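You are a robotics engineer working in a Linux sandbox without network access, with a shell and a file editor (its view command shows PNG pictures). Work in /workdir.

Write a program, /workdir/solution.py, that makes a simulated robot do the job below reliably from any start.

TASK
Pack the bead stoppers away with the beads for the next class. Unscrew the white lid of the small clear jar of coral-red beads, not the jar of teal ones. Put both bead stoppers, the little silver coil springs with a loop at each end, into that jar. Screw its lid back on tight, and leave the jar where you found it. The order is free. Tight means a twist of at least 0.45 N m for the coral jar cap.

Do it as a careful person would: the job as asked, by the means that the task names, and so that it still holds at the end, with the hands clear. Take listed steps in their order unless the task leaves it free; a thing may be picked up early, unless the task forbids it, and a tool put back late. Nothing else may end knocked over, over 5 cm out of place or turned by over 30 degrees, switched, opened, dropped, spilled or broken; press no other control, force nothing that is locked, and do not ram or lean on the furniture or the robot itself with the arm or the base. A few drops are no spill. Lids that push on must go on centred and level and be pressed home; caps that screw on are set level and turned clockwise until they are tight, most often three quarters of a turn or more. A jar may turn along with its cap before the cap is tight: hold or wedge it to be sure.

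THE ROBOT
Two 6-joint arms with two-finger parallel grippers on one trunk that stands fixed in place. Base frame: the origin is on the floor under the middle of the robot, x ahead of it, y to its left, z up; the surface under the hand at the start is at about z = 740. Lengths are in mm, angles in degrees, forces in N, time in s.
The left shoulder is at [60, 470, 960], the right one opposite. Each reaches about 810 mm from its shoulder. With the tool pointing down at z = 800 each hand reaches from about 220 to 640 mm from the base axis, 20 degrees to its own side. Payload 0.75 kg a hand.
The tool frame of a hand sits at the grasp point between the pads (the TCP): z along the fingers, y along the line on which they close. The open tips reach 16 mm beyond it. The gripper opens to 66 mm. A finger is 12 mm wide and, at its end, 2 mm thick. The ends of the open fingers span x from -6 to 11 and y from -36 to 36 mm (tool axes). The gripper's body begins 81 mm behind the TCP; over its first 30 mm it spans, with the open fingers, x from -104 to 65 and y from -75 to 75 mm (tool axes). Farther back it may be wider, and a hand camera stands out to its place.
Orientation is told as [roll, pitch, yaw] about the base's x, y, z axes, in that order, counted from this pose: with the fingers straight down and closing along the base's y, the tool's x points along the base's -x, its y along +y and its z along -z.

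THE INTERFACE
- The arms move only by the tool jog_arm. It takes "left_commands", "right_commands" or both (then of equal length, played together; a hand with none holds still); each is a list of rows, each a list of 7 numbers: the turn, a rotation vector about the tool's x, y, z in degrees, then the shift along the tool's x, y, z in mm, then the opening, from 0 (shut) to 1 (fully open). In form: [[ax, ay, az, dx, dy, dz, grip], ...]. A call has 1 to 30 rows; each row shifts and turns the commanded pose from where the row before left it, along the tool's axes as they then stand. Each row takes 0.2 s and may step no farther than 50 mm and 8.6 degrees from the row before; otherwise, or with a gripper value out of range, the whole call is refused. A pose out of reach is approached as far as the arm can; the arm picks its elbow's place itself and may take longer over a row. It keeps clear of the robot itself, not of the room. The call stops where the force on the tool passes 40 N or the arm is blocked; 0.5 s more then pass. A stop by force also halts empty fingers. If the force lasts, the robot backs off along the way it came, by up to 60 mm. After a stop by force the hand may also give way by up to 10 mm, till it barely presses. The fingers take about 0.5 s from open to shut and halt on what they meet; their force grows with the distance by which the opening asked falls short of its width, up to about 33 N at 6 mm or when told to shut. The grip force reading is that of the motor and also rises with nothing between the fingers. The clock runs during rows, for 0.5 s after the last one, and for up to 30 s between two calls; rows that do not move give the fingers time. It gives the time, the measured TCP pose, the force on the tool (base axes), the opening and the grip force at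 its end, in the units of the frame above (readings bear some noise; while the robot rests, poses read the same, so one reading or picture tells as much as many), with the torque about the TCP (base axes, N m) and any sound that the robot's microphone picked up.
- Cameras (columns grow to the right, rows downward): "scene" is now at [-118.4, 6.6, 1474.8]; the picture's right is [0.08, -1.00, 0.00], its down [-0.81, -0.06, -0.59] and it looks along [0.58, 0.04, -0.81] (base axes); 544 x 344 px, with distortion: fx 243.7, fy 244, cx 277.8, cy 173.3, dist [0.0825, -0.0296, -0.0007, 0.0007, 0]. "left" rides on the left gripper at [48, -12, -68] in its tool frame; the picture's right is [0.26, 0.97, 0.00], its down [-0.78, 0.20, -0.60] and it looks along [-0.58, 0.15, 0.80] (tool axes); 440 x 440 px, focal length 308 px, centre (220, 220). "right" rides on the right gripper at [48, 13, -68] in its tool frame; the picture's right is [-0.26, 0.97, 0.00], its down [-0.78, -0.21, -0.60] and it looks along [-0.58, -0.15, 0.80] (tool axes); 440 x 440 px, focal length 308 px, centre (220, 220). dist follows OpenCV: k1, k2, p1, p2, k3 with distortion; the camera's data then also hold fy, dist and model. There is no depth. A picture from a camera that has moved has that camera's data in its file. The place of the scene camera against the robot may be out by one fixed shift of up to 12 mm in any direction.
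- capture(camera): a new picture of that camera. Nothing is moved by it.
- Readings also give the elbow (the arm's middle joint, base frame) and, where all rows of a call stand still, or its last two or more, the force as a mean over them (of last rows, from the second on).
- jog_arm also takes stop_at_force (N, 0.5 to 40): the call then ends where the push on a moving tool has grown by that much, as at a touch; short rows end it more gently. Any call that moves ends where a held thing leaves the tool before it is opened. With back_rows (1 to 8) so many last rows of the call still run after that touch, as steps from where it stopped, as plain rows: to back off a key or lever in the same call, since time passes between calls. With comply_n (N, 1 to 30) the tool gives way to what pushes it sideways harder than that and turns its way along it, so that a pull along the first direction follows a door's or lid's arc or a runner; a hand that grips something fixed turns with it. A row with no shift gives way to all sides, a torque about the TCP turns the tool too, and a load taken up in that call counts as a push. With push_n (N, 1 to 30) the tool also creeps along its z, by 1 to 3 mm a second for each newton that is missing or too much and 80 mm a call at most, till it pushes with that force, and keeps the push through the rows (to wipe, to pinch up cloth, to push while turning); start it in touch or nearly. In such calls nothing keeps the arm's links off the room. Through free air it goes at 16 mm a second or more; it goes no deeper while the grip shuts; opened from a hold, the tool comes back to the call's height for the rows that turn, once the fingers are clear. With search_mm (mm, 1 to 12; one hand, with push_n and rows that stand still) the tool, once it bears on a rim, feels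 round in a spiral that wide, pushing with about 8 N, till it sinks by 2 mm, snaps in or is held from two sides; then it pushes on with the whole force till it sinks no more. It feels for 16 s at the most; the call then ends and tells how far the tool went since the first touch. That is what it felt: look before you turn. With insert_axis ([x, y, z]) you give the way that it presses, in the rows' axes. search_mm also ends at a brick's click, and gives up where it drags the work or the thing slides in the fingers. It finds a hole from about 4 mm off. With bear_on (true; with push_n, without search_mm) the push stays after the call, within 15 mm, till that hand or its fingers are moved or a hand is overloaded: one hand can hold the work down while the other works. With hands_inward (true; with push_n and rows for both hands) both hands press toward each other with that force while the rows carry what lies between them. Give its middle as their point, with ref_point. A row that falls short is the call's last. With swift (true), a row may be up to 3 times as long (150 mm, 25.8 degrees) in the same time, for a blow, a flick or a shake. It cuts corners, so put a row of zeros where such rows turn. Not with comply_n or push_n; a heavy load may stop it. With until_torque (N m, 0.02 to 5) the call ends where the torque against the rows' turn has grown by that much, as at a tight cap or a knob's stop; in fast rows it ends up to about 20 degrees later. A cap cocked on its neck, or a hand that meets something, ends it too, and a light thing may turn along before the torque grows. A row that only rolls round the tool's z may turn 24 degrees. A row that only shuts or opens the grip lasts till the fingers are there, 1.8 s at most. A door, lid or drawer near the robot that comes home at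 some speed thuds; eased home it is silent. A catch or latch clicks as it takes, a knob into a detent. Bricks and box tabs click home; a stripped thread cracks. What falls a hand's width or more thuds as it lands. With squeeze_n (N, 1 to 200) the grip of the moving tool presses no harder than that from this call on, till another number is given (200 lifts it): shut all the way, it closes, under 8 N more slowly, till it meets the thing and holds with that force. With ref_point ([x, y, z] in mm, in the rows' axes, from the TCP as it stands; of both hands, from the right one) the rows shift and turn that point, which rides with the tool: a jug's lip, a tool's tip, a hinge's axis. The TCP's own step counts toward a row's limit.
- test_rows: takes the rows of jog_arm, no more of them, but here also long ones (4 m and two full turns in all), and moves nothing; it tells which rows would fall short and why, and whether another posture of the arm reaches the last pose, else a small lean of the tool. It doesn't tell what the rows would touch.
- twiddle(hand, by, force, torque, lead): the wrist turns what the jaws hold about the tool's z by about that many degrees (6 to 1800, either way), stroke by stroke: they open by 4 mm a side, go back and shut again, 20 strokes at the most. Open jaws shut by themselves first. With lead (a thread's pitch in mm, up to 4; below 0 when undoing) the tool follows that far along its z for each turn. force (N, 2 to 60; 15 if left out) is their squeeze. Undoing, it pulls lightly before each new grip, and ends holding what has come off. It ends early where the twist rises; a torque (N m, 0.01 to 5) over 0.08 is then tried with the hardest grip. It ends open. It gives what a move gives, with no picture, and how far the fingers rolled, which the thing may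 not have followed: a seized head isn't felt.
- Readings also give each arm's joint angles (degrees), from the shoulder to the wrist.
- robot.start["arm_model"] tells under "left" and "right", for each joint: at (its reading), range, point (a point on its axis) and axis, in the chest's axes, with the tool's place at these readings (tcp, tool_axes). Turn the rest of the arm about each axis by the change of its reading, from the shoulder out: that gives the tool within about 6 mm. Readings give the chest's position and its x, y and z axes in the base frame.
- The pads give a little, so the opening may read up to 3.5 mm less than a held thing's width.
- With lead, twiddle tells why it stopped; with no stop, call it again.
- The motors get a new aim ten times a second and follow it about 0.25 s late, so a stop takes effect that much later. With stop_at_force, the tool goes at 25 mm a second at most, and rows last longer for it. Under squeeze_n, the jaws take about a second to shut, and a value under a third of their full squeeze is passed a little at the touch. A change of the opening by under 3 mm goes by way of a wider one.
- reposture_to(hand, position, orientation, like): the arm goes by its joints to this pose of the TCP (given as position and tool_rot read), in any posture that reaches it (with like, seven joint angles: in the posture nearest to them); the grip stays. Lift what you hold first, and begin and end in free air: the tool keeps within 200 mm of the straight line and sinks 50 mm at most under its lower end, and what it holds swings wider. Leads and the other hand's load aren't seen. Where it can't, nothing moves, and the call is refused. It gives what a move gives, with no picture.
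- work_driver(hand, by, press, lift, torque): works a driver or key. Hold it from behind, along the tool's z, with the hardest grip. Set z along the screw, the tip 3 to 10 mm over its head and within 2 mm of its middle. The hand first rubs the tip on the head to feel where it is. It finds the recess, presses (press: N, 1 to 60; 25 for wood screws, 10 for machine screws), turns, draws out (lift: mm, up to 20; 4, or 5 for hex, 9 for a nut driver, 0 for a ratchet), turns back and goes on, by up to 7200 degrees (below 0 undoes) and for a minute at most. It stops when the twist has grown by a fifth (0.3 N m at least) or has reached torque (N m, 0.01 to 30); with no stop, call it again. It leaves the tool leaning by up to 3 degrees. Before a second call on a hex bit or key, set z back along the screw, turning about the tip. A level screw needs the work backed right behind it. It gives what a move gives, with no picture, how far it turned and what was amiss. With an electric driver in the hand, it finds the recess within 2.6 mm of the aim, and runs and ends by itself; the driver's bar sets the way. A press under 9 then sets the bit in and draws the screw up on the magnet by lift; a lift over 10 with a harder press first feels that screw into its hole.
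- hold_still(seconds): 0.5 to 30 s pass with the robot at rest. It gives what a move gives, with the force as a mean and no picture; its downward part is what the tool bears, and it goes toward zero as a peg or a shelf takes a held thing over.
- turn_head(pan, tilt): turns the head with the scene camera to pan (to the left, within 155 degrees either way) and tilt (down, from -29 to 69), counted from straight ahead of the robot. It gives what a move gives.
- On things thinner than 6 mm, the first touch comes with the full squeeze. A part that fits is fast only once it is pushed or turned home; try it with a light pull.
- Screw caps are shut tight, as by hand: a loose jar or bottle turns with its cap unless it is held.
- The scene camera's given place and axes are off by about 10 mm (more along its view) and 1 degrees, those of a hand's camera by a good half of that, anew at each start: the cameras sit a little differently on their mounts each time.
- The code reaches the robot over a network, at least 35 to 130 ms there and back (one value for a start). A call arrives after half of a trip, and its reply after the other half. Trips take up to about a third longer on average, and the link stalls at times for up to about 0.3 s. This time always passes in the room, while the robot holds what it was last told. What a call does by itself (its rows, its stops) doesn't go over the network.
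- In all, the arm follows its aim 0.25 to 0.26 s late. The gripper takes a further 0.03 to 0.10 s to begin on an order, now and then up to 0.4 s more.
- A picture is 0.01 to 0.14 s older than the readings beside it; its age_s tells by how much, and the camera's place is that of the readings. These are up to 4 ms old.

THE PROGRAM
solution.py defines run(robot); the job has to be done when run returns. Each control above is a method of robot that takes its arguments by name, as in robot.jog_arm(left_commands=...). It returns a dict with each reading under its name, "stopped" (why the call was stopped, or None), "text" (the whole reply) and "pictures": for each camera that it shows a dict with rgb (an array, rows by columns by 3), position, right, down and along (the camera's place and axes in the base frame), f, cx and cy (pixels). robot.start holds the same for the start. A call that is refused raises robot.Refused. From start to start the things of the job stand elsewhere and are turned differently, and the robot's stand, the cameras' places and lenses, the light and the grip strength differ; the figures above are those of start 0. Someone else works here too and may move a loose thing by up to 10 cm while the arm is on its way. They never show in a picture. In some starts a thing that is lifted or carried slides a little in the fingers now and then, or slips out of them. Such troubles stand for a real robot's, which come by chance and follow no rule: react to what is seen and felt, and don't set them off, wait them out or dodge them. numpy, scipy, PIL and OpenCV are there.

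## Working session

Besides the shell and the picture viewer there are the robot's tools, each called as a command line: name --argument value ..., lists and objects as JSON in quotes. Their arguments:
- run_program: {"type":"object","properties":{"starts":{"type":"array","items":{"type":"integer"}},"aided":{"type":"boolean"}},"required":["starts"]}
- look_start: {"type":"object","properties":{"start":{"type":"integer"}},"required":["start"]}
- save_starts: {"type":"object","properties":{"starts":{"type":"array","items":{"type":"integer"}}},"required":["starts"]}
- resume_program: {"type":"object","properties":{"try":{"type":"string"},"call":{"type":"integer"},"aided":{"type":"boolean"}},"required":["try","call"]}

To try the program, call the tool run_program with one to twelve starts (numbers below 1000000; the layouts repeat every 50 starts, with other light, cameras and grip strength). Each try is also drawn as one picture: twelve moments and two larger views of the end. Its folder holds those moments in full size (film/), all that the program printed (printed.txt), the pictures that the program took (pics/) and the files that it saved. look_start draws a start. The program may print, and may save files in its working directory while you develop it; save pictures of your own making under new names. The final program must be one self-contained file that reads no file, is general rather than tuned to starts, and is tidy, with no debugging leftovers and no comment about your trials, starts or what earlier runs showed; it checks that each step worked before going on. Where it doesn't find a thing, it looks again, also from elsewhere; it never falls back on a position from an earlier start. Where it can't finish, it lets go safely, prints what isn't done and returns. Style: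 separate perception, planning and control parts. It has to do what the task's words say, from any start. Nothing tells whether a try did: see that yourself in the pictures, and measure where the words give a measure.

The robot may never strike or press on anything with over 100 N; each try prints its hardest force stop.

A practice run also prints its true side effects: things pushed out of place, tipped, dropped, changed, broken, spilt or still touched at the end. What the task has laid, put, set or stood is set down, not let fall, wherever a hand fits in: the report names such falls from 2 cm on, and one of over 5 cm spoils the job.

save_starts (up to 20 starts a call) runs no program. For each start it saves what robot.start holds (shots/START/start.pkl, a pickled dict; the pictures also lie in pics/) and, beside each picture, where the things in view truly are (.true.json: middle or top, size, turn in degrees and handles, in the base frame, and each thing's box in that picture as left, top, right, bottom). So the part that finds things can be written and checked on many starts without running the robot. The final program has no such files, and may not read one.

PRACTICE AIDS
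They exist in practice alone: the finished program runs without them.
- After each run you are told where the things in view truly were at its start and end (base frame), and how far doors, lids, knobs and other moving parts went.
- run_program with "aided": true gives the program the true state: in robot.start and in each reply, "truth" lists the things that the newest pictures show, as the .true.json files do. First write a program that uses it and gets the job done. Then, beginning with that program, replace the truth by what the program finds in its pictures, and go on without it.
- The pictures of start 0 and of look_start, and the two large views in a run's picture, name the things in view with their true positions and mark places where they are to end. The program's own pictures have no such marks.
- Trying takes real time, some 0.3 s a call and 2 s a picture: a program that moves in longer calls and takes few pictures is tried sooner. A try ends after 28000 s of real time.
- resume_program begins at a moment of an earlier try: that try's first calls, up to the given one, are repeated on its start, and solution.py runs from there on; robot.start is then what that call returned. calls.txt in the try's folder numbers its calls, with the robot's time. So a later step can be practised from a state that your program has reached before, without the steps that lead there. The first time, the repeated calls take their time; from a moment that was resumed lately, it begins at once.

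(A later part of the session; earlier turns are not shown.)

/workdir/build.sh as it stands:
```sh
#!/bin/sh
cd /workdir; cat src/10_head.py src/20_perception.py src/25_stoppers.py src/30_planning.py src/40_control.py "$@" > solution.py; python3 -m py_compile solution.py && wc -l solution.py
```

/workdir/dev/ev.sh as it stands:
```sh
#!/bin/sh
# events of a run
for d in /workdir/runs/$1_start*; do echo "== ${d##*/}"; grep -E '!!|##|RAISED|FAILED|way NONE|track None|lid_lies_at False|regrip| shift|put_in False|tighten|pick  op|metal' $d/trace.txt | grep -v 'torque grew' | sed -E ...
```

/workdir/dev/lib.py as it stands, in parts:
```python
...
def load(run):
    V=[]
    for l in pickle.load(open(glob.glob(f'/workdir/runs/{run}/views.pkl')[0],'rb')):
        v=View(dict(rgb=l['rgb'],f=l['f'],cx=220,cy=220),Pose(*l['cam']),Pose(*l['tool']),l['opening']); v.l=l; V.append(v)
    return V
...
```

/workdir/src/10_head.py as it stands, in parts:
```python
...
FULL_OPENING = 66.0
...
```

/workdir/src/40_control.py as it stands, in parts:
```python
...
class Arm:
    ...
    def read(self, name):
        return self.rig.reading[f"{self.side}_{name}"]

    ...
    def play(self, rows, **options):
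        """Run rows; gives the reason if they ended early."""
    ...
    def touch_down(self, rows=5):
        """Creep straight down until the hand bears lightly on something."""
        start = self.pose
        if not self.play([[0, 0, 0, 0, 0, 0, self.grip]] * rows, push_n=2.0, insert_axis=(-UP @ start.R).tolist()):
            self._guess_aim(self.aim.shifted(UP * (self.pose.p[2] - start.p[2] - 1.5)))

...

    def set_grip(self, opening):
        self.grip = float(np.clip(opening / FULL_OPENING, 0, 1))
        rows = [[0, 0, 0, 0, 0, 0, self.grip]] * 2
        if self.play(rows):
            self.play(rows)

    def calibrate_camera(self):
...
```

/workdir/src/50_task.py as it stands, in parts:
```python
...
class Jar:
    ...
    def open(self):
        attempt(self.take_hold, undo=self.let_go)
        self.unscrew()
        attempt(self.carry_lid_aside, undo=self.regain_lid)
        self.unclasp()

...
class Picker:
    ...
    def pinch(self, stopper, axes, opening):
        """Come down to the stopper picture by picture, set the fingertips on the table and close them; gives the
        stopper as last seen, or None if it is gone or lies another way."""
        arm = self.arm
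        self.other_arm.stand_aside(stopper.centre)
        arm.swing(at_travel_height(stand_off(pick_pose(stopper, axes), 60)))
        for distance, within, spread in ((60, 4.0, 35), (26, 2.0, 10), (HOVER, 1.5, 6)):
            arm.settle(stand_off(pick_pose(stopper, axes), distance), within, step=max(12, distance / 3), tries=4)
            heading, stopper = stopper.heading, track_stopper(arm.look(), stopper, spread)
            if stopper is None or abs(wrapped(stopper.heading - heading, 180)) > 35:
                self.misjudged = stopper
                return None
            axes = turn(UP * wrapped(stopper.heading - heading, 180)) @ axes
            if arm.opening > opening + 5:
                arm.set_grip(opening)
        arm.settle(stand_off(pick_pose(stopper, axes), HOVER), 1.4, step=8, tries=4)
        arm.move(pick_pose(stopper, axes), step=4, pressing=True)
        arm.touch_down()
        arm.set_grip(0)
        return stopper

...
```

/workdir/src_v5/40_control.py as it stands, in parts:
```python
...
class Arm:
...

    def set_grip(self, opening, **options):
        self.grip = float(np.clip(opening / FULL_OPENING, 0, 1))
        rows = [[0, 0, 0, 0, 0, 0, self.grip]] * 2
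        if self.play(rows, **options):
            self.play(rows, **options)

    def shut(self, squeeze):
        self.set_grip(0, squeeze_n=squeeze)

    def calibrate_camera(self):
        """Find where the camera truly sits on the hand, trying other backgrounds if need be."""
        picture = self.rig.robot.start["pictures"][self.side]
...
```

run_program --starts '[163,164,165,166,167,168,169,170,171,172,173,174]' --aided true

```text
start 163: the program ran to its end; ended at 299 s after 180 calls; force stops 0; side effects: none; picture: runs/051_start163/film.png
truly, at the start (base frame, mm): coral bead jar middle [350.0, -100.0, 836.0], turned -90.0 degrees; spring bead stopper middle [301.0, 216.0, 745.0], turned -14.0 degrees; spring bead stopper middle [390.0, 143.0, 745.0], turned 115.0 degrees; coral jar cap middle [350.0, -100.0, 869.0], turned -90.0 degrees; acrylic block middle [350.0, -100.0, 770.0], turned -90.0 degrees; silver band ring middle [500.0, 100.0, 742.0], turned -90.0 degrees; silver signet ring middle [500.0, 60.0, 744.0], turned -90.0 degrees; repair dish middle [540.0, 210.0, 752.0], turned -90.0 degrees; silver bangle middle [570.0, 80.0, 743.0], turned -90.0 degrees; bead dish middle [515.0, 360.0, 757.0], turned -90.0 degrees; oval resin pendant middle [530.0, -120.0, 742.0], turned -90.0 degrees; round resin pendant middle [530.0, -60.0, 742.0], turned -90.0 degrees; cleaner start key middle [664.0, 144.0, 783.0], slid to -0.0 (shut 0.0, open 2.0); teal jar cap middle [600.0, 400.0, 809.0], turned -90.0 degrees
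truly, at the end (base frame, mm): coral bead jar middle [352.0, -99.0, 836.0], turned -90.0 degrees; spring bead stopper middle [351.0, -104.0, 835.0], turned -64.0 degrees; spring bead stopper middle [360.0, -98.0, 838.0], turned 111.0 degrees; coral jar cap middle [352.0, -99.0, 869.0], turned -29.0 degrees; acrylic block middle [350.0, -100.0, 770.0], turned -90.0 degrees; silver signet ring middle [500.0, 60.0, 744.0], turned -90.0 degrees; round resin pendant middle [530.0, -60.0, 742.0], turned -90.0 degrees; oval resin pendant middle [530.0, -120.0, 742.0], turned -90.0 degrees; silver bangle middle [570.0, 80.0, 743.0], turned -90.0 degrees; repair dish middle [540.0, 210.0, 752.0], turned -90.0 degrees; hand mirror middle [585.0, -265.0, 746.0], turned 0.0 degrees; bead dish middle [515.0, 360.0, 757.0], turned -90.0 degrees
truly, parts that move: cleaner start key slides from 0 (shut) to 2 (open) mm: -0 at the start, -0 to -0 on the way, -0 at the end; turntable key slides from 0 (shut) to 2 (open) mm: -0 at the start, -0 to -0 on the way, -0 at the end; bead scale tare button slides from 0 (shut) to 2 (open) mm: -0 at the start, -0 to -0 on the way, -0 at the end; 10 dollar key slides from 0 (shut) to 2 (open) mm: -0 at the start, -0 to -0 on the way, -0 at the end; lamp timer key slides from 0 (shut) to 2 (open) mm: -0 at the start, -0 to -0 on the way, -0 at the end; lamp tray slides from 0 (shut) to 100 (open) mm: 0 at the start, 0 to 0 on the way, 0 at the end; turntable plate turns from 0 (shut) to 360 (open) degrees: -0 at the start, -0 to -0 on the way, -0 at the end; 25 dollar key slides from 0 (shut) to 2 (open) mm: -0 at the start, -0 to -0 on the way, -0 at the end
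Both stoppers are in the jar and its lid is tight.

start 164: the program ran to its end; ended at 353 s after 222 calls; force stops 1, the hardest at 40 N; side effects: none; picture: runs/051_start164/film.png
truly, at the start (base frame, mm): coral bead jar middle [450.0, -200.0, 836.0], turned -90.0 degrees; spring bead stopper middle [407.0, -23.0, 745.0], turned -98.0 degrees; spring bead stopper middle [529.0, 54.0, 745.0], turned 67.0 degrees; coral jar cap middle [450.0, -200.0, 869.0], turned -90.0 degrees; acrylic block middle [450.0, -200.0, 770.0], turned -90.0 degrees
truly, at the end (base frame, mm): coral bead jar middle [451.0, -200.0, 836.0], turned -85.0 degrees; spring bead stopper middle [447.0, -189.0, 836.0], turned 103.0 degrees; spring bead stopper middle [446.0, -203.0, 836.0], turned -26.0 degrees; coral jar cap middle [451.0, -200.0, 869.0], turned -24.0 degrees; acrylic block middle [450.0, -200.0, 770.0], turned -90.0 degrees; silver signet ring middle [600.0, -40.0, 744.0], turned -90.0 degrees; oval resin pendant middle [630.0, -220.0, 742.0], turned -90.0 degrees; silver band ring middle [600.0, 0.0, 742.0], turned -90.0 degrees; round resin pendant middle [630.0, -160.0, 742.0], turned -90.0 degrees; tool drawer middle [504.0, 42.0, 637.0], slid to 0.0 (shut 0.0, open 340.0); silver bangle middle [670.0, -20.0, 743.0], turned -90.0 degrees; repair dish middle [640.0, 110.0, 752.0], turned -90.0 degrees; hand mirror middle [685.0, -365.0, 746.0], turned 0.0 degrees; cleaner start key middle [764.0, 44.0, 783.0], slid to -0.0 (shut 0.0, open 2.0); lamp timer key middle [860.0, -210.0, 826.0], slid to -0.0 (shut 0.0, open 2.0); packing drawer middle [504.0, -487.0, 637.0], slid to 0.0 (shut 0.0, open 340.0)
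truly, parts that move: tool drawer slides from 0 (shut) to 340 (open) mm: 0 at the start, 0 to 0 on the way, 0 at the end; cleaner start key slides from 0 (shut) to 2 (open) mm: -0 at the start, -0 to -0 on the way, -0 at the end; packing drawer slides from 0 (shut) to 340 (open) mm: 0 at the start, 0 to 0 on the way, 0 at the end; lamp timer key slides from 0 (shut) to 2 (open) mm: -0 at the start, -0 to -0 on the way, -0 at the end; lamp tray slides from 0 (shut) to 100 (open) mm: 0 at the start, 0 to 0 on the way, 0 at the end; bead scale tare button slides from 0 (shut) to 2 (open) mm: -0 at the start, -0 to -0 on the way, -0 at the end; turntable key slides from 0 (shut) to 2 (open) mm: -0 at the start, -0 to -0 on the way, -0 at the end; 10 dollar key slides from 0 (shut) to 2 (open) mm: -0 at the start, -0 to -0 on the way, -0 at the end
Both stoppers are in the jar and its lid is tight.

start 165: the program ran to its end; ended at 297 s after 176 calls; force stops 0; side effects: none; picture: runs/051_start165/film.png
truly, at the start (base frame, mm): coral bead jar middle [400.0, -100.0, 836.0], turned -90.0 degrees; spring bead stopper middle [351.0, 234.0, 745.0], turned -6.0 degrees; spring bead stopper middle [421.0, 141.0, 745.0], turned 39.0 degrees; coral jar cap middle [400.0, -100.0, 869.0], turned -90.0 degrees; acrylic block middle [400.0, -100.0, 770.0], turned -90.0 degrees; silver band ring middle [550.0, 100.0, 742.0], turned -90.0 degrees; silver signet ring middle [550.0, 60.0, 744.0], turned -90.0 degrees; repair dish middle [590.0, 210.0, 752.0], turned -90.0 degrees; oval resin pendant middle [580.0, -120.0, 742.0], turned -90.0 degrees; round resin pendant middle [580.0, -60.0, 742.0], turned -90.0 degrees; silver bangle middle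 [620.0, 80.0, 743.0], turned -90.0 degrees; tool drawer middle [454.0, 142.0, 637.0], slid to 0.0 (shut 0.0, open 340.0); bead dish middle [565.0, 360.0, 757.0], turned -90.0 degrees
truly, at the end (base frame, mm): coral bead jar middle [396.0, -99.0, 836.0], turned -83.0 degrees; spring bead stopper middle [395.0, -104.0, 834.0], turned -57.0 degrees; spring bead stopper middle [400.0, -92.0, 837.0], turned -47.0 degrees; coral jar cap middle [396.0, -99.0, 869.0], turned -25.0 degrees; acrylic block middle [400.0, -100.0, 770.0], turned -90.0 degrees; silver signet ring middle [550.0, 60.0, 744.0], turned -90.0 degrees; oval resin pendant middle [580.0, -120.0, 742.0], turned -90.0 degrees; round resin pendant middle [580.0, -60.0, 742.0], turned -90.0 degrees; tool drawer middle [454.0, 142.0, 637.0], slid to 0.0 (shut 0.0, open 340.0); silver bangle middle [620.0, 80.0, 743.0], turned -90.0 degrees; repair dish middle [590.0, 210.0, 752.0], turned -90.0 degrees; hand mirror middle [635.0, -265.0, 746.0], turned 0.0 degrees; packing drawer middle [454.0, -387.0, 637.0], slid to 0.0 (shut 0.0, open 340.0); bead dish middle [565.0, 360.0, 757.0], turned -90.0 degrees
truly, parts that move: tool drawer slides from 0 (shut) to 340 (open) mm: 0 at the start, 0 to 0 on the way, 0 at the end; packing drawer slides from 0 (shut) to 340 (open) mm: 0 at the start, 0 to 0 on the way, 0 at the end; turntable key slides from 0 (shut) to 2 (open) mm: -0 at the start, -0 to -0 on the way, -0 at the end; bead scale tare button slides from 0 (shut) to 2 (open) mm: -0 at the start, -0 to -0 on the way, -0 at the end; 10 dollar key slides from 0 (shut) to 2 (open) mm: -0 at the start, -0 to -0 on the way, -0 at the end; lamp timer key slides from 0 (shut) to 2 (open) mm: -0 at the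 start, -0 to -0 on the way, -0 at the end; lamp tray slides from 0 (shut) to 100 (open) mm: 0 at the start, 0 to 0 on the way, 0 at the end; cleaner start key slides from 0 (shut) to 2 (open) mm: -0 at the start, -0 to -0 on the way, -0 at the end
Both stoppers are in the jar and its lid is tight.

start 166: the program ran to its end; ended at 378 s after 231 calls; force stops 0; side effects: none; picture: runs/051_start166/film.png
truly, at the start (base frame, mm): coral bead jar middle [450.0, -200.0, 836.0], turned -90.0 degrees; spring bead stopper middle [453.0, 12.0, 745.0], turned -72.0 degrees; spring bead stopper middle [504.0, 85.0, 745.0], turned -5.0 degrees; coral jar cap middle [450.0, -200.0, 869.0], turned -90.0 degrees; acrylic block middle [450.0, -200.0, 770.0], turned -90.0 degrees; silver band ring middle [600.0, 0.0, 742.0], turned -90.0 degrees
truly, at the end (base frame, mm): coral bead jar middle [451.0, -200.0, 836.0], turned -86.0 degrees; spring bead stopper middle [444.0, -203.0, 833.0], turned -162.0 degrees; spring bead stopper middle [458.0, -201.0, 840.0], turned -98.0 degrees; coral jar cap middle [451.0, -200.0, 869.0], turned -26.0 degrees; acrylic block middle [450.0, -200.0, 770.0], turned -90.0 degrees; silver signet ring middle [600.0, -40.0, 744.0], turned -90.0 degrees; oval resin pendant middle [630.0, -220.0, 742.0], turned -90.0 degrees; silver band ring middle [600.0, 0.0, 742.0], turned -90.0 degrees; round resin pendant middle [630.0, -160.0, 742.0], turned -90.0 degrees; tool drawer middle [504.0, 42.0, 637.0], slid to 0.0 (shut 0.0, open 340.0); silver bangle middle [670.0, -20.0, 743.0], turned -90.0 degrees; repair dish middle [640.0, 110.0, 752.0], turned -90.0 degrees; hand mirror middle [685.0, -365.0, 746.0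], turned 0.0 degrees; cleaner start key middle [764.0, 44.0, 783.0], slid to -0.0 (shut 0.0, open 2.0); lamp timer key middle [860.0, -210.0, 826.0], slid to -0.0 (shut 0.0, open 2.0); packing drawer middle [504.0, -487.0, 637.0], slid to 0.0 (shut 0.0, open 340.0)
truly, parts that move: tool drawer slides from 0 (shut) to 340 (open) mm: 0 at the start, 0 to 0 on the way, 0 at the end; cleaner start key slides from 0 (shut) to 2 (open) mm: -0 at the start, -0 to -0 on the way, -0 at the end; packing drawer slides from 0 (shut) to 340 (open) mm: 0 at the start, 0 to 0 on the way, 0 at the end; lamp timer key slides from 0 (shut) to 2 (open) mm: -0 at the start, -0 to -0 on the way, -0 at the end; lamp tray slides from 0 (shut) to 100 (open) mm: 0 at the start, 0 to 0 on the way, 0 at the end; turntable key slides from 0 (shut) to 2 (open) mm: -0 at the start, -0 to -0 on the way, -0 at the end; bead scale tare button slides from 0 (shut) to 2 (open) mm: -0 at the start, -0 to -0 on the way, -0 at the end; turntable plate turns from 0 (shut) to 360 (open) degrees: -0 at the start, -0 to -0 on the way, -0 at the end
Both stoppers are in the jar and its lid is tight.

start 167: the program ran to its end; ended at 310 s after 188 calls; force stops 0; side effects: none; picture: runs/051_start167/film.png
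truly, at the start (base frame, mm): coral bead jar middle [400.0, -150.0, 836.0], turned -90.0 degrees; spring bead stopper middle [445.0, 188.0, 745.0], turned -15.0 degrees; spring bead stopper middle [464.0, 147.0, 745.0], turned -179.0 degrees; coral jar cap middle [400.0, -150.0, 869.0], turned -90.0 degrees; acrylic block middle [400.0, -150.0, 770.0], turned -90.0 degrees; oval resin pendant middle [580.0, -170.0, 742.0], turned -90.0 degrees; round resin pendant middle [580.0, -110.0, 742.0], turned -90.0 degrees; silver signet ring middle [550.0, 10.0, 744.0], turned -90.0 degrees; silver band ring middle [550.0, 50.0, 742.0], turned -90.0 degrees; repair dish middle [590.0, 160.0, 752.0], turned -90.0 degrees
truly, at the end (base frame, mm): coral bead jar middle [401.0, -151.0, 836.0], turned -89.0 degrees; spring bead stopper middle [389.0, -158.0, 834.0], turned -65.0 degrees; spring bead stopper middle [402.0, -154.0, 837.0], turned 107.0 degrees; coral jar cap middle [401.0, -151.0, 869.0], turned -21.0 degrees; acrylic block middle [400.0, -150.0, 770.0], turned -90.0 degrees; oval resin pendant middle [580.0, -170.0, 742.0], turned -90.0 degrees; round resin pendant middle [580.0, -110.0, 742.0], turned -90.0 degrees; tool drawer middle [454.0, 92.0, 637.0], slid to 0.0 (shut 0.0, open 340.0); silver bangle middle [620.0, 30.0, 743.0], turned -90.0 degrees; repair dish middle [590.0, 160.0, 752.0], turned -90.0 degrees; hand mirror middle [635.0, -315.0, 746.0], turned 0.0 degrees; bead dish middle [565.0, 310.0, 757.0], turned -90.0 degrees; packing drawer middle [454.0, -437.0, 637.0], slid to 0.0 (shut 0.0, open 340.0)
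truly, parts that move: packing drawer slides from 0 (shut) to 340 (open) mm: 0 at the start, 0 to 0 on the way, 0 at the end; turntable key slides from 0 (shut) to 2 (open) mm: -0 at the start, -0 to -0 on the way, -0 at the end; tool drawer slides from 0 (shut) to 340 (open) mm: 0 at the start, 0 to 0 on the way, 0 at the end; bead scale tare button slides from 0 (shut) to 2 (open) mm: -0 at the start, -0 to -0 on the way, -0 at the end; 10 dollar key slides from 0 (shut) to 2 (open) mm: -0 at the start, -0 to -0 on the way, -0 at the end; lamp timer key slides from 0 (shut) to 2 (open) mm: -0 at the start, -0 to -0 on the way, -0 at the end; lamp tray slides from 0 (shut) to 100 (open) mm: 0 at the start, 0 to 0 on the way, 0 at the end; cleaner start key slides from 0 (shut) to 2 (open) mm: -0 at the start, -0 to -0 on the way, -0 at the end
Both stoppers are in the jar and its lid is tight.

start 168: the program ran to its end; ended at 282 s after 166 calls; force stops 0; side effects: none; picture: runs/051_start168/film.png
truly, at the start (base frame, mm): coral bead jar middle [450.0, -100.0, 836.0], turned -90.0 degrees; spring bead stopper middle [432.0, 74.0, 745.0], turned -162.0 degrees; spring bead stopper middle [499.0, 181.0, 745.0], turned -104.0 degrees; coral jar cap middle [450.0, -100.0, 869.0], turned -90.0 degrees; acrylic block middle [450.0, -100.0, 770.0], turned -90.0 degrees; silver band ring middle [600.0, 100.0, 742.0], turned -90.0 degrees; silver signet ring middle [600.0, 60.0, 744.0], turned -90.0 degrees; repair dish middle [640.0, 210.0, 752.0], turned -90.0 degrees
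truly, at the end (base frame, mm): coral bead jar middle [455.0, -97.0, 836.0], turned -84.0 degrees; spring bead stopper middle [461.0, -94.0, 838.0], turned 126.0 degrees; spring bead stopper middle [452.0, -102.0, 834.0], turned -59.0 degrees; coral jar cap middle [455.0, -97.0, 869.0], turned -31.0 degrees; acrylic block middle [450.0, -100.0, 770.0], turned -90.0 degrees; silver signet ring middle [600.0, 60.0, 744.0], turned -90.0 degrees; oval resin pendant middle [630.0, -120.0, 742.0], turned -90.0 degrees; round resin pendant middle [630.0, -60.0, 742.0], turned -90.0 degrees; tool drawer middle [504.0, 142.0, 637.0], slid to 0.0 (shut 0.0, open 340.0); silver bangle middle [670.0, 80.0, 743.0], turned -90.0 degrees; repair dish middle [640.0, 210.0, 752.0], turned -90.0 degrees; hand mirror middle [685.0, -265.0, 746.0], turned 0.0 degrees; packing drawer middle [504.0, -387.0, 637.0], slid to 0.0 (shut 0.0, open 340.0)
truly, parts that move: tool drawer slides from 0 (shut) to 340 (open) mm: 0 at the start, 0 to 0 on the way, 0 at the end; bead scale tare button slides from 0 (shut) to 2 (open) mm: -0 at the start, -0 to -0 on the way, -0 at the end; packing drawer slides from 0 (shut) to 340 (open) mm: 0 at the start, 0 to 0 on the way, 0 at the end; lamp timer key slides from 0 (shut) to 2 (open) mm: -0 at the start, -0 to -0 on the way, -0 at the end; lamp tray slides from 0 (shut) to 100 (open) mm: 0 at the start, 0 to 0 on the way, 0 at the end; cleaner start key slides from 0 (shut) to 2 (open) mm: -0 at the start, -0 to -0 on the way, -0 at the end; turntable key slides from 0 (shut) to 2 (open) mm: -0 at the start, -0 to -0 on the way, -0 at the end
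Both stoppers are in the jar and its lid is tight.

start 169: the program ran to its end; ended at 344 s after 197 calls; force stops 0; side effects: none; picture: runs/051_start169/film.png
truly, at the start (base frame, mm): coral bead jar middle [350.0, -150.0, 836.0], turned -90.0 degrees; spring bead stopper middle [248.0, 125.0, 745.0], turned 0.0 degrees; spring bead stopper middle [438.0, 37.0, 745.0], turned -74.0 degrees; coral jar cap middle [350.0, -150.0, 869.0], turned -90.0 degrees; acrylic block middle [350.0, -150.0, 770.0], turned -90.0 degrees; silver band ring middle [500.0, 50.0, 742.0], turned -90.0 degrees; silver signet ring middle [500.0, 10.0, 744.0], turned -90.0 degrees; repair dish middle [540.0, 160.0, 752.0], turned -90.0 degrees; silver bangle middle [570.0, 30.0, 743.0], turned -90.0 degrees; round resin pendant middle [530.0, -110.0, 742.0], turned -90.0 degrees
truly, at the end (base frame, mm): coral bead jar middle [352.0, -150.0, 836.0], turned -91.0 degrees; spring bead stopper middle [358.0, -145.0, 833.0], turned -64.0 degrees; spring bead stopper middle [351.0, -154.0, 834.0], turned -64.0 degrees; coral jar cap middle [352.0, -150.0, 869.0], turned -33.0 degrees; acrylic block middle [350.0, -150.0, 770.0], turned -90.0 degrees; oval resin pendant middle [530.0, -170.0, 742.0], turned -90.0 degrees; round resin pendant middle [530.0, -110.0, 742.0], turned -90.0 degrees; silver bangle middle [570.0, 30.0, 743.0], turned -90.0 degrees; repair dish middle [540.0, 160.0, 752.0], turned -90.0 degrees; hand mirror middle [585.0, -315.0, 746.0], turned 0.0 degrees; cleaner start key middle [664.0, 94.0, 783.0], slid to -0.0 (shut 0.0, open 2.0); lamp timer key middle [760.0, -160.0, 826.0], slid to -0.0 (shut 0.0, open 2.0); bead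 dish middle [515.0, 310.0, 757.0], turned -90.0 degrees
truly, parts that move: bead scale tare button slides from 0 (shut) to 2 (open) mm: -0 at the start, -0 to -0 on the way, -0 at the end; lamp timer key slides from 0 (shut) to 2 (open) mm: -0 at the start, -0 to -0 on the way, -0 at the end; lamp tray slides from 0 (shut) to 100 (open) mm: 0 at the start, 0 to 0 on the way, 0 at the end; cleaner start key slides from 0 (shut) to 2 (open) mm: -0 at the start, -0 to -0 on the way, -0 at the end; 10 dollar key slides from 0 (shut) to 2 (open) mm: -0 at the start, -0 to -0 on the way, -0 at the end; 25 dollar key slides from 0 (shut) to 2 (open) mm: -0 at the start, -0 to -0 on the way, -0 at the end; turntable key slides from 0 (shut) to 2 (open) mm: -0 at the start, -0 to -0 on the way, -0 at the end; cleaner lid turns from 0 (shut) to 100 (open) degrees: -0 at the start, -0 to -0 on the way, -0 at the end
Both stoppers are in the jar and its lid is tight.

start 170: the program ran to its end; ended at 285 s after 170 calls; force stops 0; side effects: none; picture: runs/051_start170/film.png
truly, at the start (base frame, mm): coral bead jar middle [400.0, -200.0, 836.0], turned -90.0 degrees; spring bead stopper middle [272.0, 18.0, 745.0], turned 107.0 degrees; spring bead stopper middle [430.0, -4.0, 745.0], turned -29.0 degrees; coral jar cap middle [400.0, -200.0, 869.0], turned -90.0 degrees; acrylic block middle [400.0, -200.0, 770.0], turned -90.0 degrees; silver band ring middle [550.0, 0.0, 742.0], turned -90.0 degrees; silver signet ring middle [550.0, -40.0, 744.0], turned -90.0 degrees; repair dish middle [590.0, 110.0, 752.0], turned -90.0 degrees
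truly, at the end (base frame, mm): coral bead jar middle [398.0, -202.0, 836.0], turned -90.0 degrees; spring bead stopper middle [402.0, -206.0, 840.0], turned 136.0 degrees; spring bead stopper middle [396.0, -194.0, 843.0], turned -46.0 degrees; coral jar cap middle [398.0, -202.0, 869.0], turned -28.0 degrees; acrylic block middle [400.0, -200.0, 770.0], turned -90.0 degrees; oval resin pendant middle [580.0, -220.0, 742.0], turned -90.0 degrees; round resin pendant middle [580.0, -160.0, 742.0], turned -90.0 degrees; tool drawer middle [454.0, 42.0, 637.0], slid to 0.0 (shut 0.0, open 340.0); silver bangle middle [620.0, -20.0, 743.0], turned -90.0 degrees; repair dish middle [590.0, 110.0, 752.0], turned -90.0 degrees; hand mirror middle [635.0, -365.0, 746.0], turned 0.0 degrees; packing drawer middle [454.0, -487.0, 637.0], slid to 0.0 (shut 0.0, open 340.0)
truly, parts that move: tool drawer slides from 0 (shut) to 340 (open) mm: 0 at the start, 0 to 0 on the way, 0 at the end; cleaner start key slides from 0 (shut) to 2 (open) mm: -0 at the start, -0 to -0 on the way, -0 at the end; packing drawer slides from 0 (shut) to 340 (open) mm: 0 at the start, 0 to 0 on the way, 0 at the end; lamp timer key slides from 0 (shut) to 2 (open) mm: -0 at the start, -0 to -0 on the way, -0 at the end; lamp tray slides from 0 (shut) to 100 (open) mm: 0 at the start, 0 to 0 on the way, 0 at the end; turntable key slides from 0 (shut) to 2 (open) mm: -0 at the start, -0 to -0 on the way, -0 at the end
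Both stoppers are in the jar and its lid is tight.

start 171: the program ran to its end; ended at 298 s after 175 calls; force stops 0; side effects: none; picture: runs/051_start171/film.png
truly, at the start (base frame, mm): coral bead jar middle [400.0, -100.0, 836.0], turned -90.0 degrees; spring bead stopper middle [385.0, 136.0, 745.0], turned -152.0 degrees; spring bead stopper middle [427.0, 201.0, 745.0], turned -99.0 degrees; coral jar cap middle [400.0, -100.0, 869.0], turned -90.0 degrees; acrylic block middle [400.0, -100.0, 770.0], turned -90.0 degrees; oval resin pendant middle [580.0, -120.0, 742.0], turned -90.0 degrees; round resin pendant middle [580.0, -60.0, 742.0], turned -90.0 degrees; silver band ring middle [550.0, 100.0, 742.0], turned -90.0 degrees; silver signet ring middle [550.0, 60.0, 744.0], turned -90.0 degrees
truly, at the end (base frame, mm): coral bead jar middle [398.0, -98.0, 836.0], turned -84.0 degrees; spring bead stopper middle [401.0, -93.0, 837.0], turned 128.0 degrees; spring bead stopper middle [396.0, -103.0, 834.0], turned -63.0 degrees; coral jar cap middle [398.0, -98.0, 869.0], turned -28.0 degrees; acrylic block middle [400.0, -100.0, 770.0], turned -90.0 degrees; oval resin pendant middle [580.0, -120.0, 742.0], turned -90.0 degrees; round resin pendant middle [580.0, -60.0, 742.0], turned -90.0 degrees; tool drawer middle [454.0, 142.0, 637.0], slid to 0.0 (shut 0.0, open 340.0); silver bangle middle [620.0, 80.0, 743.0], turned -90.0 degrees; repair dish middle [590.0, 210.0, 752.0], turned -90.0 degrees; hand mirror middle [635.0, -265.0, 746.0], turned 0.0 degrees; bead dish middle [565.0, 360.0, 757.0], turned -90.0 degrees; packing drawer middle [454.0, -387.0, 637.0], slid to 0.0 (shut 0.0, open 340.0)
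truly, parts that move: packing drawer slides from 0 (shut) to 340 (open) mm: 0 at the start, 0 to 0 on the way, 0 at the end; tool drawer slides from 0 (shut) to 340 (open) mm: 0 at the start, 0 to 0 on the way, 0 at the end; bead scale tare button slides from 0 (shut) to 2 (open) mm: -0 at the start, -0 to -0 on the way, -0 at the end; 10 dollar key slides from 0 (shut) to 2 (open) mm: -0 at the start, -0 to -0 on the way, -0 at the end; 25 dollar key slides from 0 (shut) to 2 (open) mm: -0 at the start, -0 to -0 on the way, -0 at the end; lamp timer key slides from 0 (shut) to 2 (open) mm: -0 at the start, -0 to -0 on the way, -0 at the end; lamp tray slides from 0 (shut) to 100 (open) mm: 0 at the start, 0 to 0 on the way, 0 at the end; cleaner start key slides from 0 (shut) to 2 (open) mm: -0 at the start, -0 to -0 on the way, -0 at the end
Both stoppers are in the jar and its lid is tight.

start 172: the program ran to its end; ended at 291 s after 173 calls; force stops 0; side effects: none; picture: runs/051_start172/film.png
truly, at the start (base frame, mm): coral bead jar middle [400.0, -150.0, 836.0], turned -90.0 degrees; spring bead stopper middle [307.0, 143.0, 745.0], turned -41.0 degrees; spring bead stopper middle [426.0, 81.0, 745.0], turned 135.0 degrees; coral jar cap middle [400.0, -150.0, 869.0], turned -90.0 degrees; acrylic block middle [400.0, -150.0, 770.0], turned -90.0 degrees; oval resin pendant middle [580.0, -170.0, 742.0], turned -90.0 degrees; round resin pendant middle [580.0, -110.0, 742.0], turned -90.0 degrees; silver band ring middle [550.0, 50.0, 742.0], turned -90.0 degrees; silver signet ring middle [550.0, 10.0, 744.0], turned -90.0 degrees; hand mirror middle [635.0, -315.0, 746.0], turned 0.0 degrees; repair dish middle [590.0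, 160.0, 752.0], turned -90.0 degrees
truly, at the end (base frame, mm): coral bead jar middle [399.0, -150.0, 836.0], turned -89.0 degrees; spring bead stopper middle [404.0, -154.0, 835.0], turned 49.0 degrees; spring bead stopper middle [400.0, -139.0, 836.0], turned -88.0 degrees; coral jar cap middle [399.0, -150.0, 869.0], turned -29.0 degrees; acrylic block middle [400.0, -150.0, 770.0], turned -90.0 degrees; oval resin pendant middle [580.0, -170.0, 742.0], turned -90.0 degrees; round resin pendant middle [580.0, -110.0, 742.0], turned -90.0 degrees; tool drawer middle [454.0, 92.0, 637.0], slid to 0.0 (shut 0.0, open 340.0); silver bangle middle [620.0, 30.0, 743.0], turned -90.0 degrees; repair dish middle [590.0, 160.0, 752.0], turned -90.0 degrees; hand mirror middle [635.0, -315.0, 746.0], turned 0.0 degrees; packing drawer middle [454.0, -437.0, 637.0], slid to 0.0 (shut 0.0, open 340.0); bead dish middle [565.0, 310.0, 757.0], turned -90.0 degrees
truly, parts that move: bead scale tare button slides from 0 (shut) to 2 (open) mm: -0 at the start, -0 to -0 on the way, -0 at the end; packing drawer slides from 0 (shut) to 340 (open) mm: 0 at the start, 0 to 0 on the way, 0 at the end; turntable key slides from 0 (shut) to 2 (open) mm: -0 at the start, -0 to -0 on the way, -0 at the end; tool drawer slides from 0 (shut) to 340 (open) mm: 0 at the start, 0 to 0 on the way, 0 at the end; lamp timer key slides from 0 (shut) to 2 (open) mm: -0 at the start, -0 to -0 on the way, -0 at the end; lamp tray slides from 0 (shut) to 100 (open) mm: 0 at the start, 0 to 0 on the way, 0 at the end; cleaner start key slides from 0 (shut) to 2 (open) mm: -0 at the start, -0 to -0 on the way, -0 at the end; turntable plate turns from 0 (shut) to 360 (open) degrees: -0 at the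 start, -0 to -0 on the way, -0 at the end
Both stoppers are in the jar and its lid is tight.

start 173: the program ran to its end; ended at 298 s after 181 calls; force stops 0; side effects: none; picture: runs/051_start173/film.png
truly, at the start (base frame, mm): coral bead jar middle [400.0, -150.0, 836.0], turned -90.0 degrees; spring bead stopper middle [361.0, 126.0, 745.0], turned 63.0 degrees; spring bead stopper middle [418.0, 75.0, 745.0], turned -116.0 degrees; coral jar cap middle [400.0, -150.0, 869.0], turned -90.0 degrees; acrylic block middle [400.0, -150.0, 770.0], turned -90.0 degrees; oval resin pendant middle [580.0, -170.0, 742.0], turned -90.0 degrees; round resin pendant middle [580.0, -110.0, 742.0], turned -90.0 degrees; silver band ring middle [550.0, 50.0, 742.0], turned -90.0 degrees; silver signet ring middle [550.0, 10.0, 744.0], turned -90.0 degrees; repair dish middle [590.0, 160.0, 752.0], turned -90.0 degrees
truly, at the end (base frame, mm): coral bead jar middle [399.0, -151.0, 836.0], turned -90.0 degrees; spring bead stopper middle [402.0, -154.0, 836.0], turned 112.0 degrees; spring bead stopper middle [386.0, -159.0, 833.0], turned -70.0 degrees; coral jar cap middle [399.0, -151.0, 869.0], turned -26.0 degrees; acrylic block middle [400.0, -150.0, 770.0], turned -90.0 degrees; oval resin pendant middle [580.0, -170.0, 742.0], turned -90.0 degrees; round resin pendant middle [580.0, -110.0, 742.0], turned -90.0 degrees; tool drawer middle [454.0, 92.0, 637.0], slid to 0.0 (shut 0.0, open 340.0); silver bangle middle [620.0, 30.0, 743.0], turned -90.0 degrees; repair dish middle [590.0, 160.0, 752.0], turned -90.0 degrees; hand mirror middle [635.0, -315.0, 746.0], turned 0.0 degrees; packing drawer middle [454.0, -437.0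, 637.0], slid to 0.0 (shut 0.0, open 340.0); bead dish middle [565.0, 310.0, 757.0], turned -90.0 degrees
truly, parts that move: bead scale tare button slides from 0 (shut) to 2 (open) mm: -0 at the start, -0 to -0 on the way, -0 at the end; packing drawer slides from 0 (shut) to 340 (open) mm: 0 at the start, 0 to 0 on the way, 0 at the end; turntable key slides from 0 (shut) to 2 (open) mm: -0 at the start, -0 to -0 on the way, -0 at the end; tool drawer slides from 0 (shut) to 340 (open) mm: 0 at the start, 0 to 0 on the way, 0 at the end; lamp timer key slides from 0 (shut) to 2 (open) mm: -0 at the start, -0 to -0 on the way, -0 at the end; lamp tray slides from 0 (shut) to 100 (open) mm: 0 at the start, 0 to 0 on the way, 0 at the end; cleaner start key slides from 0 (shut) to 2 (open) mm: -0 at the start, -0 to -0 on the way, -0 at the end; turntable plate turns from 0 (shut) to 360 (open) degrees: -0 at the start, -0 to -0 on the way, -0 at the end
Both stoppers are in the jar and its lid is tight.

start 174: the program ran to its end; ended at 320 s after 192 calls; force stops 0; side effects: none; picture: runs/051_start174/film.png
truly, at the start (base frame, mm): coral bead jar middle [350.0, -200.0, 836.0], turned -90.0 degrees; spring bead stopper middle [350.0, 87.0, 745.0], turned 55.0 degrees; spring bead stopper middle [387.0, 14.0, 745.0], turned -6.0 degrees; coral jar cap middle [350.0, -200.0, 869.0], turned -90.0 degrees; acrylic block middle [350.0, -200.0, 770.0], turned -90.0 degrees; silver band ring middle [500.0, 0.0, 742.0], turned -90.0 degrees; silver signet ring middle [500.0, -40.0, 744.0], turned -90.0 degrees; repair dish middle [540.0, 110.0, 752.0], turned -90.0 degrees; oval resin pendant middle [530.0, -220.0, 742.0], turned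 -90.0 degrees; silver bangle middle [570.0, -20.0, 743.0], turned -90.0 degrees; hand mirror middle [585.0, -365.0, 746.0], turned 0.0 degrees; round resin pendant middle [530.0, -160.0, 742.0], turned -90.0 degrees; bead scale tare button middle [499.0, -615.0, 759.0], slid to -0.0 (shut 0.0, open 2.0); bead dish middle [515.0, 260.0, 757.0], turned -90.0 degrees
truly, at the end (base frame, mm): coral bead jar middle [349.0, -201.0, 836.0], turned -91.0 degrees; spring bead stopper middle [350.0, -205.0, 837.0], turned 105.0 degrees; spring bead stopper middle [336.0, -208.0, 836.0], turned -77.0 degrees; coral jar cap middle [349.0, -201.0, 869.0], turned -23.0 degrees; acrylic block middle [350.0, -200.0, 770.0], turned -90.0 degrees; oval resin pendant middle [530.0, -220.0, 742.0], turned -90.0 degrees; round resin pendant middle [530.0, -160.0, 742.0], turned -90.0 degrees; silver bangle middle [570.0, -20.0, 743.0], turned -90.0 degrees; repair dish middle [540.0, 110.0, 752.0], turned -90.0 degrees; hand mirror middle [585.0, -365.0, 746.0], turned 0.0 degrees; bead dish middle [515.0, 260.0, 757.0], turned -90.0 degrees
truly, parts that move: bead scale tare button slides from 0 (shut) to 2 (open) mm: -0 at the start, -0 to -0 on the way, -0 at the end; 10 dollar key slides from 0 (shut) to 2 (open) mm: -0 at the start, -0 to -0 on the way, -0 at the end; cleaner start key slides from 0 (shut) to 2 (open) mm: -0 at the start, -0 to -0 on the way, -0 at the end; lamp timer key slides from 0 (shut) to 2 (open) mm: -0 at the start, -0 to -0 on the way, -0 at the end; lamp tray slides from 0 (shut) to 100 (open) mm: 0 at the start, 0 to 0 on the way, 0 at the end; turntable plate turns from 0 (shut) to 360 (open) degrees: -0 at the start, -0 to -0 on the way, -0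 at the end; turntable key slides from 0 (shut) to 2 (open) mm: -0 at the start, -0 to -0 on the way, -0 at the end
Both stoppers are in the jar and its lid is tight.
```

```bash
cd /workdir; dev/ev.sh 051 150 | grep -vE "tighten 0.[37]|right opening 5"
```

```text
== 051_start163
277 tighten 0.40 v36  
metal 259 148
== 051_start164
55 shift  v6  
   ## left opening 52.6 -> 51.9 at 126.2 pos [410.4, -190.0, 841.6]
   !! left 172.8 stopped in row 1 (left hand): the force on the tool passed its limit at 40 N (the readings F[9.4, -12.0, -1.0] T[0.2, 0.21, -0.08] q[
   ## left opening 17.3 -> 14.3 at 174.0 pos [400.5, -29.5, 756.5]
346 shift  v44  
metal 218 162
== 051_start165
   ## left opening 53.1 -> 52.0 at 91.7 pos [375.0, -104.5, 839.8]
   low way NONE [420.3 133.4 805.6]
metal 261 287
== 051_start166
47 shift  v6  
   ## left opening 52.9 -> 51.8 at 126.7 pos [448.2, -170.7, 839.3]
   track None None v22
160 pick  v22  ead jar[443, -190, 836]y-87t0 jar cap[532, -422, 905]y-154t2 stopper[464, 142, 745]y-8t0
   ## left opening 13.8 -> 7.8 at 264.3 pos [394.0, -116.1, 921.3]
334 tighten 0.40 v43  
371 shift  v47  
metal 294 339
== 051_start167
   ## left opening 52.7 -> 52.0 at 85.8 pos [386.5, -145.3, 836.3]
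metal 252 168
== 051_start168
   ## left opening 53.1 -> 51.8 at 85.4 pos [468.0, -73.1, 839.6]
metal 251 303
== 051_start169
   track None None v31
213 pick  v31  ead jar[351, -151, 836]y-90t0 jar cap[476, -363, 909]y-162t1 stopper[259, 45, 745]y5t0 stopper[349, -155, 835]y-72t38
319 tighten 0.45 v45  
metal 253 361
== 051_start170
   !! right 270.2 right hand out of reach, approached as far as the arm can F[5.7, 5.9, 1.8] T[-0.3, 0.26, 0.0] q[ 39.5  21.4  96.4  -3.   61.9 108.4]
metal 206 224
== 051_start171
   ## left opening 52.8 -> 51.9 at 86.9 pos [392.6, -94.5, 834.3]
285 tighten 0.83 v36  
metal 254 148
== 051_start172
278 tighten 0.80 v37  
metal 178 246
== 051_start173
metal 207 293
== 051_start174
   track None None v19
109 pick  v19  ead jar[349, -201, 836]y-91t0 jar cap[456, -421, 906]y-157t1 stopper[421, 49, 745]y51t0 stopper[387, 14, 745]y-6t0
metal 216 221
```

```bash
cd /workdir; awk '$2>168 && $2<176' runs/051_start164/calls.txt; grep -A6 "out of reach" runs/051_start170/trace.txt | cut -c1-150; cat > dev/probe_close.py <<'E'
def run(robot):
    def show(tag, r): print(tag, r['time'], r['left_position'], r['left_ft_force'], r['left_opening'], r['left_grip_force'], r['stopped'])
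    show('start', robot.start)
    show('soft', robot.jog_arm(left_commands=[[0, 0, 0, 0, 0, 0, 0]] * 2, squeeze_n=12))
    show('hard', robot.jog_arm(left_commands=[[0, 0, 0, 0, 0, 0, 0]] * 2, squeeze_n=200))
    show('up', robot.jog_arm(left_commands=[[0, 0, 0, 0, 0, -8, 0]] * 4))
E
cp dev/probe_close.py solution.py
```

```text
101 168.6 s jog_arm
102 170.4 s jog_arm
103 172.0 s jog_arm
104 172.8 s jog_arm
105 174.0 s jog_arm
106 175.9 s jog_arm
   !! right 270.2 right hand out of reach, approached as far as the arm can F[5.7, 5.9, 1.8] T[-0.3, 0.26, 0.0] q[ 39.5  21.4  96.4  -3.   61.9 108.4]
279 see_lid lid[ 400.  -204.9  868.5] ax[-0.4  0.9] s0.99 op 65.9/65.9 v37  
284 put_home  op 65.9/65.9 v37  
284 close  op 65.9/65.9 v37  
284 do  op 65.9/65.9 v37  
285 wind_down  op 65.9/65.9 v37  
```

resume_program --try "051_start164" --call 103

```text
start 164: the program ran to its end; ended at 177 s after 3 calls; force stops 0; side effects: bead stopper is still touched; jar coral/cap is still touched; picture: runs/052_start164/film.png
truly, at the start (base frame, mm): coral bead jar middle [450.0, -200.0, 836.0], turned -90.0 degrees; spring bead stopper middle [407.0, -23.0, 745.0], turned -98.0 degrees; spring bead stopper middle [529.0, 54.0, 745.0], turned 67.0 degrees; coral jar cap middle [450.0, -200.0, 869.0], turned -90.0 degrees; acrylic block middle [450.0, -200.0, 770.0], turned -90.0 degrees
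truly, at the end (base frame, mm): coral bead jar middle [437.0, -187.0, 836.0], turned -86.0 degrees; spring bead stopper middle [400.0, -9.0, 746.0], turned -97.0 degrees; spring bead stopper middle [529.0, 54.0, 745.0], turned 67.0 degrees; coral jar cap middle [531.0, -420.0, 905.0], turned -155.0 degrees; tool drawer middle [504.0, 42.0, 637.0], slid to 0.0 (shut 0.0, open 340.0); acrylic block middle [450.0, -200.0, 770.0], turned -90.0 degrees; silver band ring middle [600.0, 0.0, 742.0], turned -90.0 degrees; silver signet ring middle [600.0, -40.0, 744.0], turned -90.0 degrees; hand mirror middle [685.0, -365.0, 746.0], turned 0.0 degrees; bead scale middle [685.0, -560.0, 749.0], turned -90.0 degrees; repair dish middle [640.0, 110.0, 752.0], turned -90.0 degrees; silver bangle middle [670.0, -20.0, 743.0], turned -90.0 degrees; round resin pendant middle [630.0, -160.0, 742.0], turned -90.0 degrees; oval resin pendant middle [630.0, -220.0, 742.0], turned -90.0 degrees; packing drawer middle [504.0, -487.0, 637.0], slid to 0.0 (shut 0.0, open 340.0); bead dish middle [615.0, 260.0, 757.0], turned -90.0 degrees
truly, parts that move: tool drawer slides from 0 (shut) to 340 (open) mm: 0 at the start, 0 to 0 on the way, 0 at the end; cleaner start key slides from 0 (shut) to 2 (open) mm: -0 at the start, -0 to -0 on the way, -0 at the end; packing drawer slides from 0 (shut) to 340 (open) mm: 0 at the start, 0 to 0 on the way, 0 at the end; lamp timer key slides from 0 (shut) to 2 (open) mm: -0 at the start, -0 to -0 on the way, -0 at the end; 10 dollar key slides from 0 (shut) to 2 (open) mm: -0 at the start, -0 to -0 on the way, -0 at the end; turntable key slides from 0 (shut) to 2 (open) mm: -0 at the start, -0 to -0 on the way, -0 at the end
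start 172.0 [400.6, -28.3, 756.3] [-14.4, 20.5, 11.6] 25.7 1.0 None
soft 174.2 [400.9, -31.0, 756.6] [-9.0, 11.0, 8.7] 14.8 10.0 None
hard 175.2 [400.9, -31.2, 756.6] [-10.8, 12.3, 8.4] 14.3 30.7 None
up 176.6 [395.3, -14.6, 757.1] [16.2, -19.4, -10.3] 14.3 31.8 None
```

```bash
cd /workdir; ./build.sh src/50_task.py; python3 - <<'E'
import pickle,numpy as np
np.set_printoptions(suppress=True,precision=1,linewidth=200)
C=pickle.load(open('runs/051_start170/calls.pkl','rb'))
for c in C:
    r=c['reply']
    if 266<r['time']<278:
        a=c['args']; s='right' if 'right_commands' in a else 'left'; R=np.array(a[s+'_commands'])
        print(r['time'],s,len(R),R[:,:6].sum(0),R[-1,6],r['right_position'],r['right_ft_torque'],r['right_opening'],[ (k,r[k]) for k in r if 'reach' in k])
E
```

```text
1826 solution.py
266.5 right 1 [0. 0. 1. 0. 0. 0.] 0.0 [397.9, -203.0, 878.2] [-0.11, 0.1, 0.82] 56.6 []
267.3 right 1 [0. 0. 1. 0. 0. 0.] 0.0 [398.2, -203.4, 878.2] [0.1, -0.04, 0.79] 56.5 []
268.1 right 1 [0. 0. 1. 0. 0. 0.] 0.0 [398.3, -203.3, 878.1] [-0.48, 0.36, 0.89] 56.5 []
268.9 right 1 [0. 0. 1. 0. 0. 0.] 0.0 [398.4, -203.3, 878.1] [-0.44, 0.42, 0.93] 56.5 []
270.2 right 2 [0. 0. 0. 0. 0. 0.] 1.0 [398.6, -203.2, 877.9] [-0.3, 0.26, 0.0] 65.9 [('right hand out of reach, approached as far as the arm can', "row 1 (row 1: the arm can't take that pose from this posture; short by 0.0 mm and 4.0 degrees)")]
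271.3 right 2 [0. 0. 0. 0. 0. 0.] 1.0 [398.4, -203.3, 877.8] [-0.28, 0.21, 0.02] 65.9 []
273.5 right 7 [ -1.6   0.5  -0.    0.5   2.1 -34. ] 1.0 [398.8, -202.5, 909.0] [0.13, -0.27, 0.02] 65.9 []
274.7 left 2 [0. 0. 0. 0. 0. 0.] 1.0 [398.6, -202.6, 909.3] [0.19, -0.29, -0.02] 65.9 []
277.1 left 9 [  0.1  -0.1   1.5  -1.3  -1.8 -64.2] 1.0 [398.9, -202.6, 909.7] [0.17, -0.25, 0.0] 65.9 []
```

```bash
cd /workdir; python3 - <<'E'
def sub(f,a,b):
    s=open(f).read(); assert s.count(a)==1,(f,a,s.count(a)); open(f,'w').write(s.replace(a,b))
sub('src/40_control.py','''    def set_grip(self, opening):
        self.grip = float(np.clip(opening / FULL_OPENING, 0, 1))
        rows = [[0, 0, 0, 0, 0, 0, self.grip]] * 2
        if self.play(rows):
            self.play(rows)
''','''    def set_grip(self, opening, **options):
        self.grip = float(np.clip(opening / FULL_OPENING, 0, 1))
        rows = [[0, 0, 0, 0, 0, 0, self.grip]] * 2
        if self.play(rows, **options):
            self.play(rows, **options)

    def shut_softly(self):
        """Close the fingers with little force, so that they don't jerk at a hand that rests on the table; then squeeze."""
        for squeeze in (10.0, 200.0):
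            self.set_grip(0, squeeze_n=squeeze)
''')
sub('src/50_task.py','''        arm.touch_down()
        arm.set_grip(0)
''','''        arm.touch_down()
        arm.shut_softly()
''')
E
sed -i 's/Close the fingers with little force, so that they don.t jerk at a hand that rests on the table; then squeeze./Close with little force, so that fingertips on the table don'"'"'t jerk the hand; then squeeze./' src/40_control.py; grep -A3 "def shut_softly" src/40_control.py; awk 'length>120{print FILENAME": "FNR}' src/*.py; ./build.sh src/50_task.py dev/dbg.py dev/trace.py
```

```text
    def shut_softly(self):
        """Close with little force, so that fingertips on the table don't jerk the hand; then squeeze."""
        for squeeze in (10.0, 200.0):
            self.set_grip(0, squeeze_n=squeeze)
1921 solution.py
```

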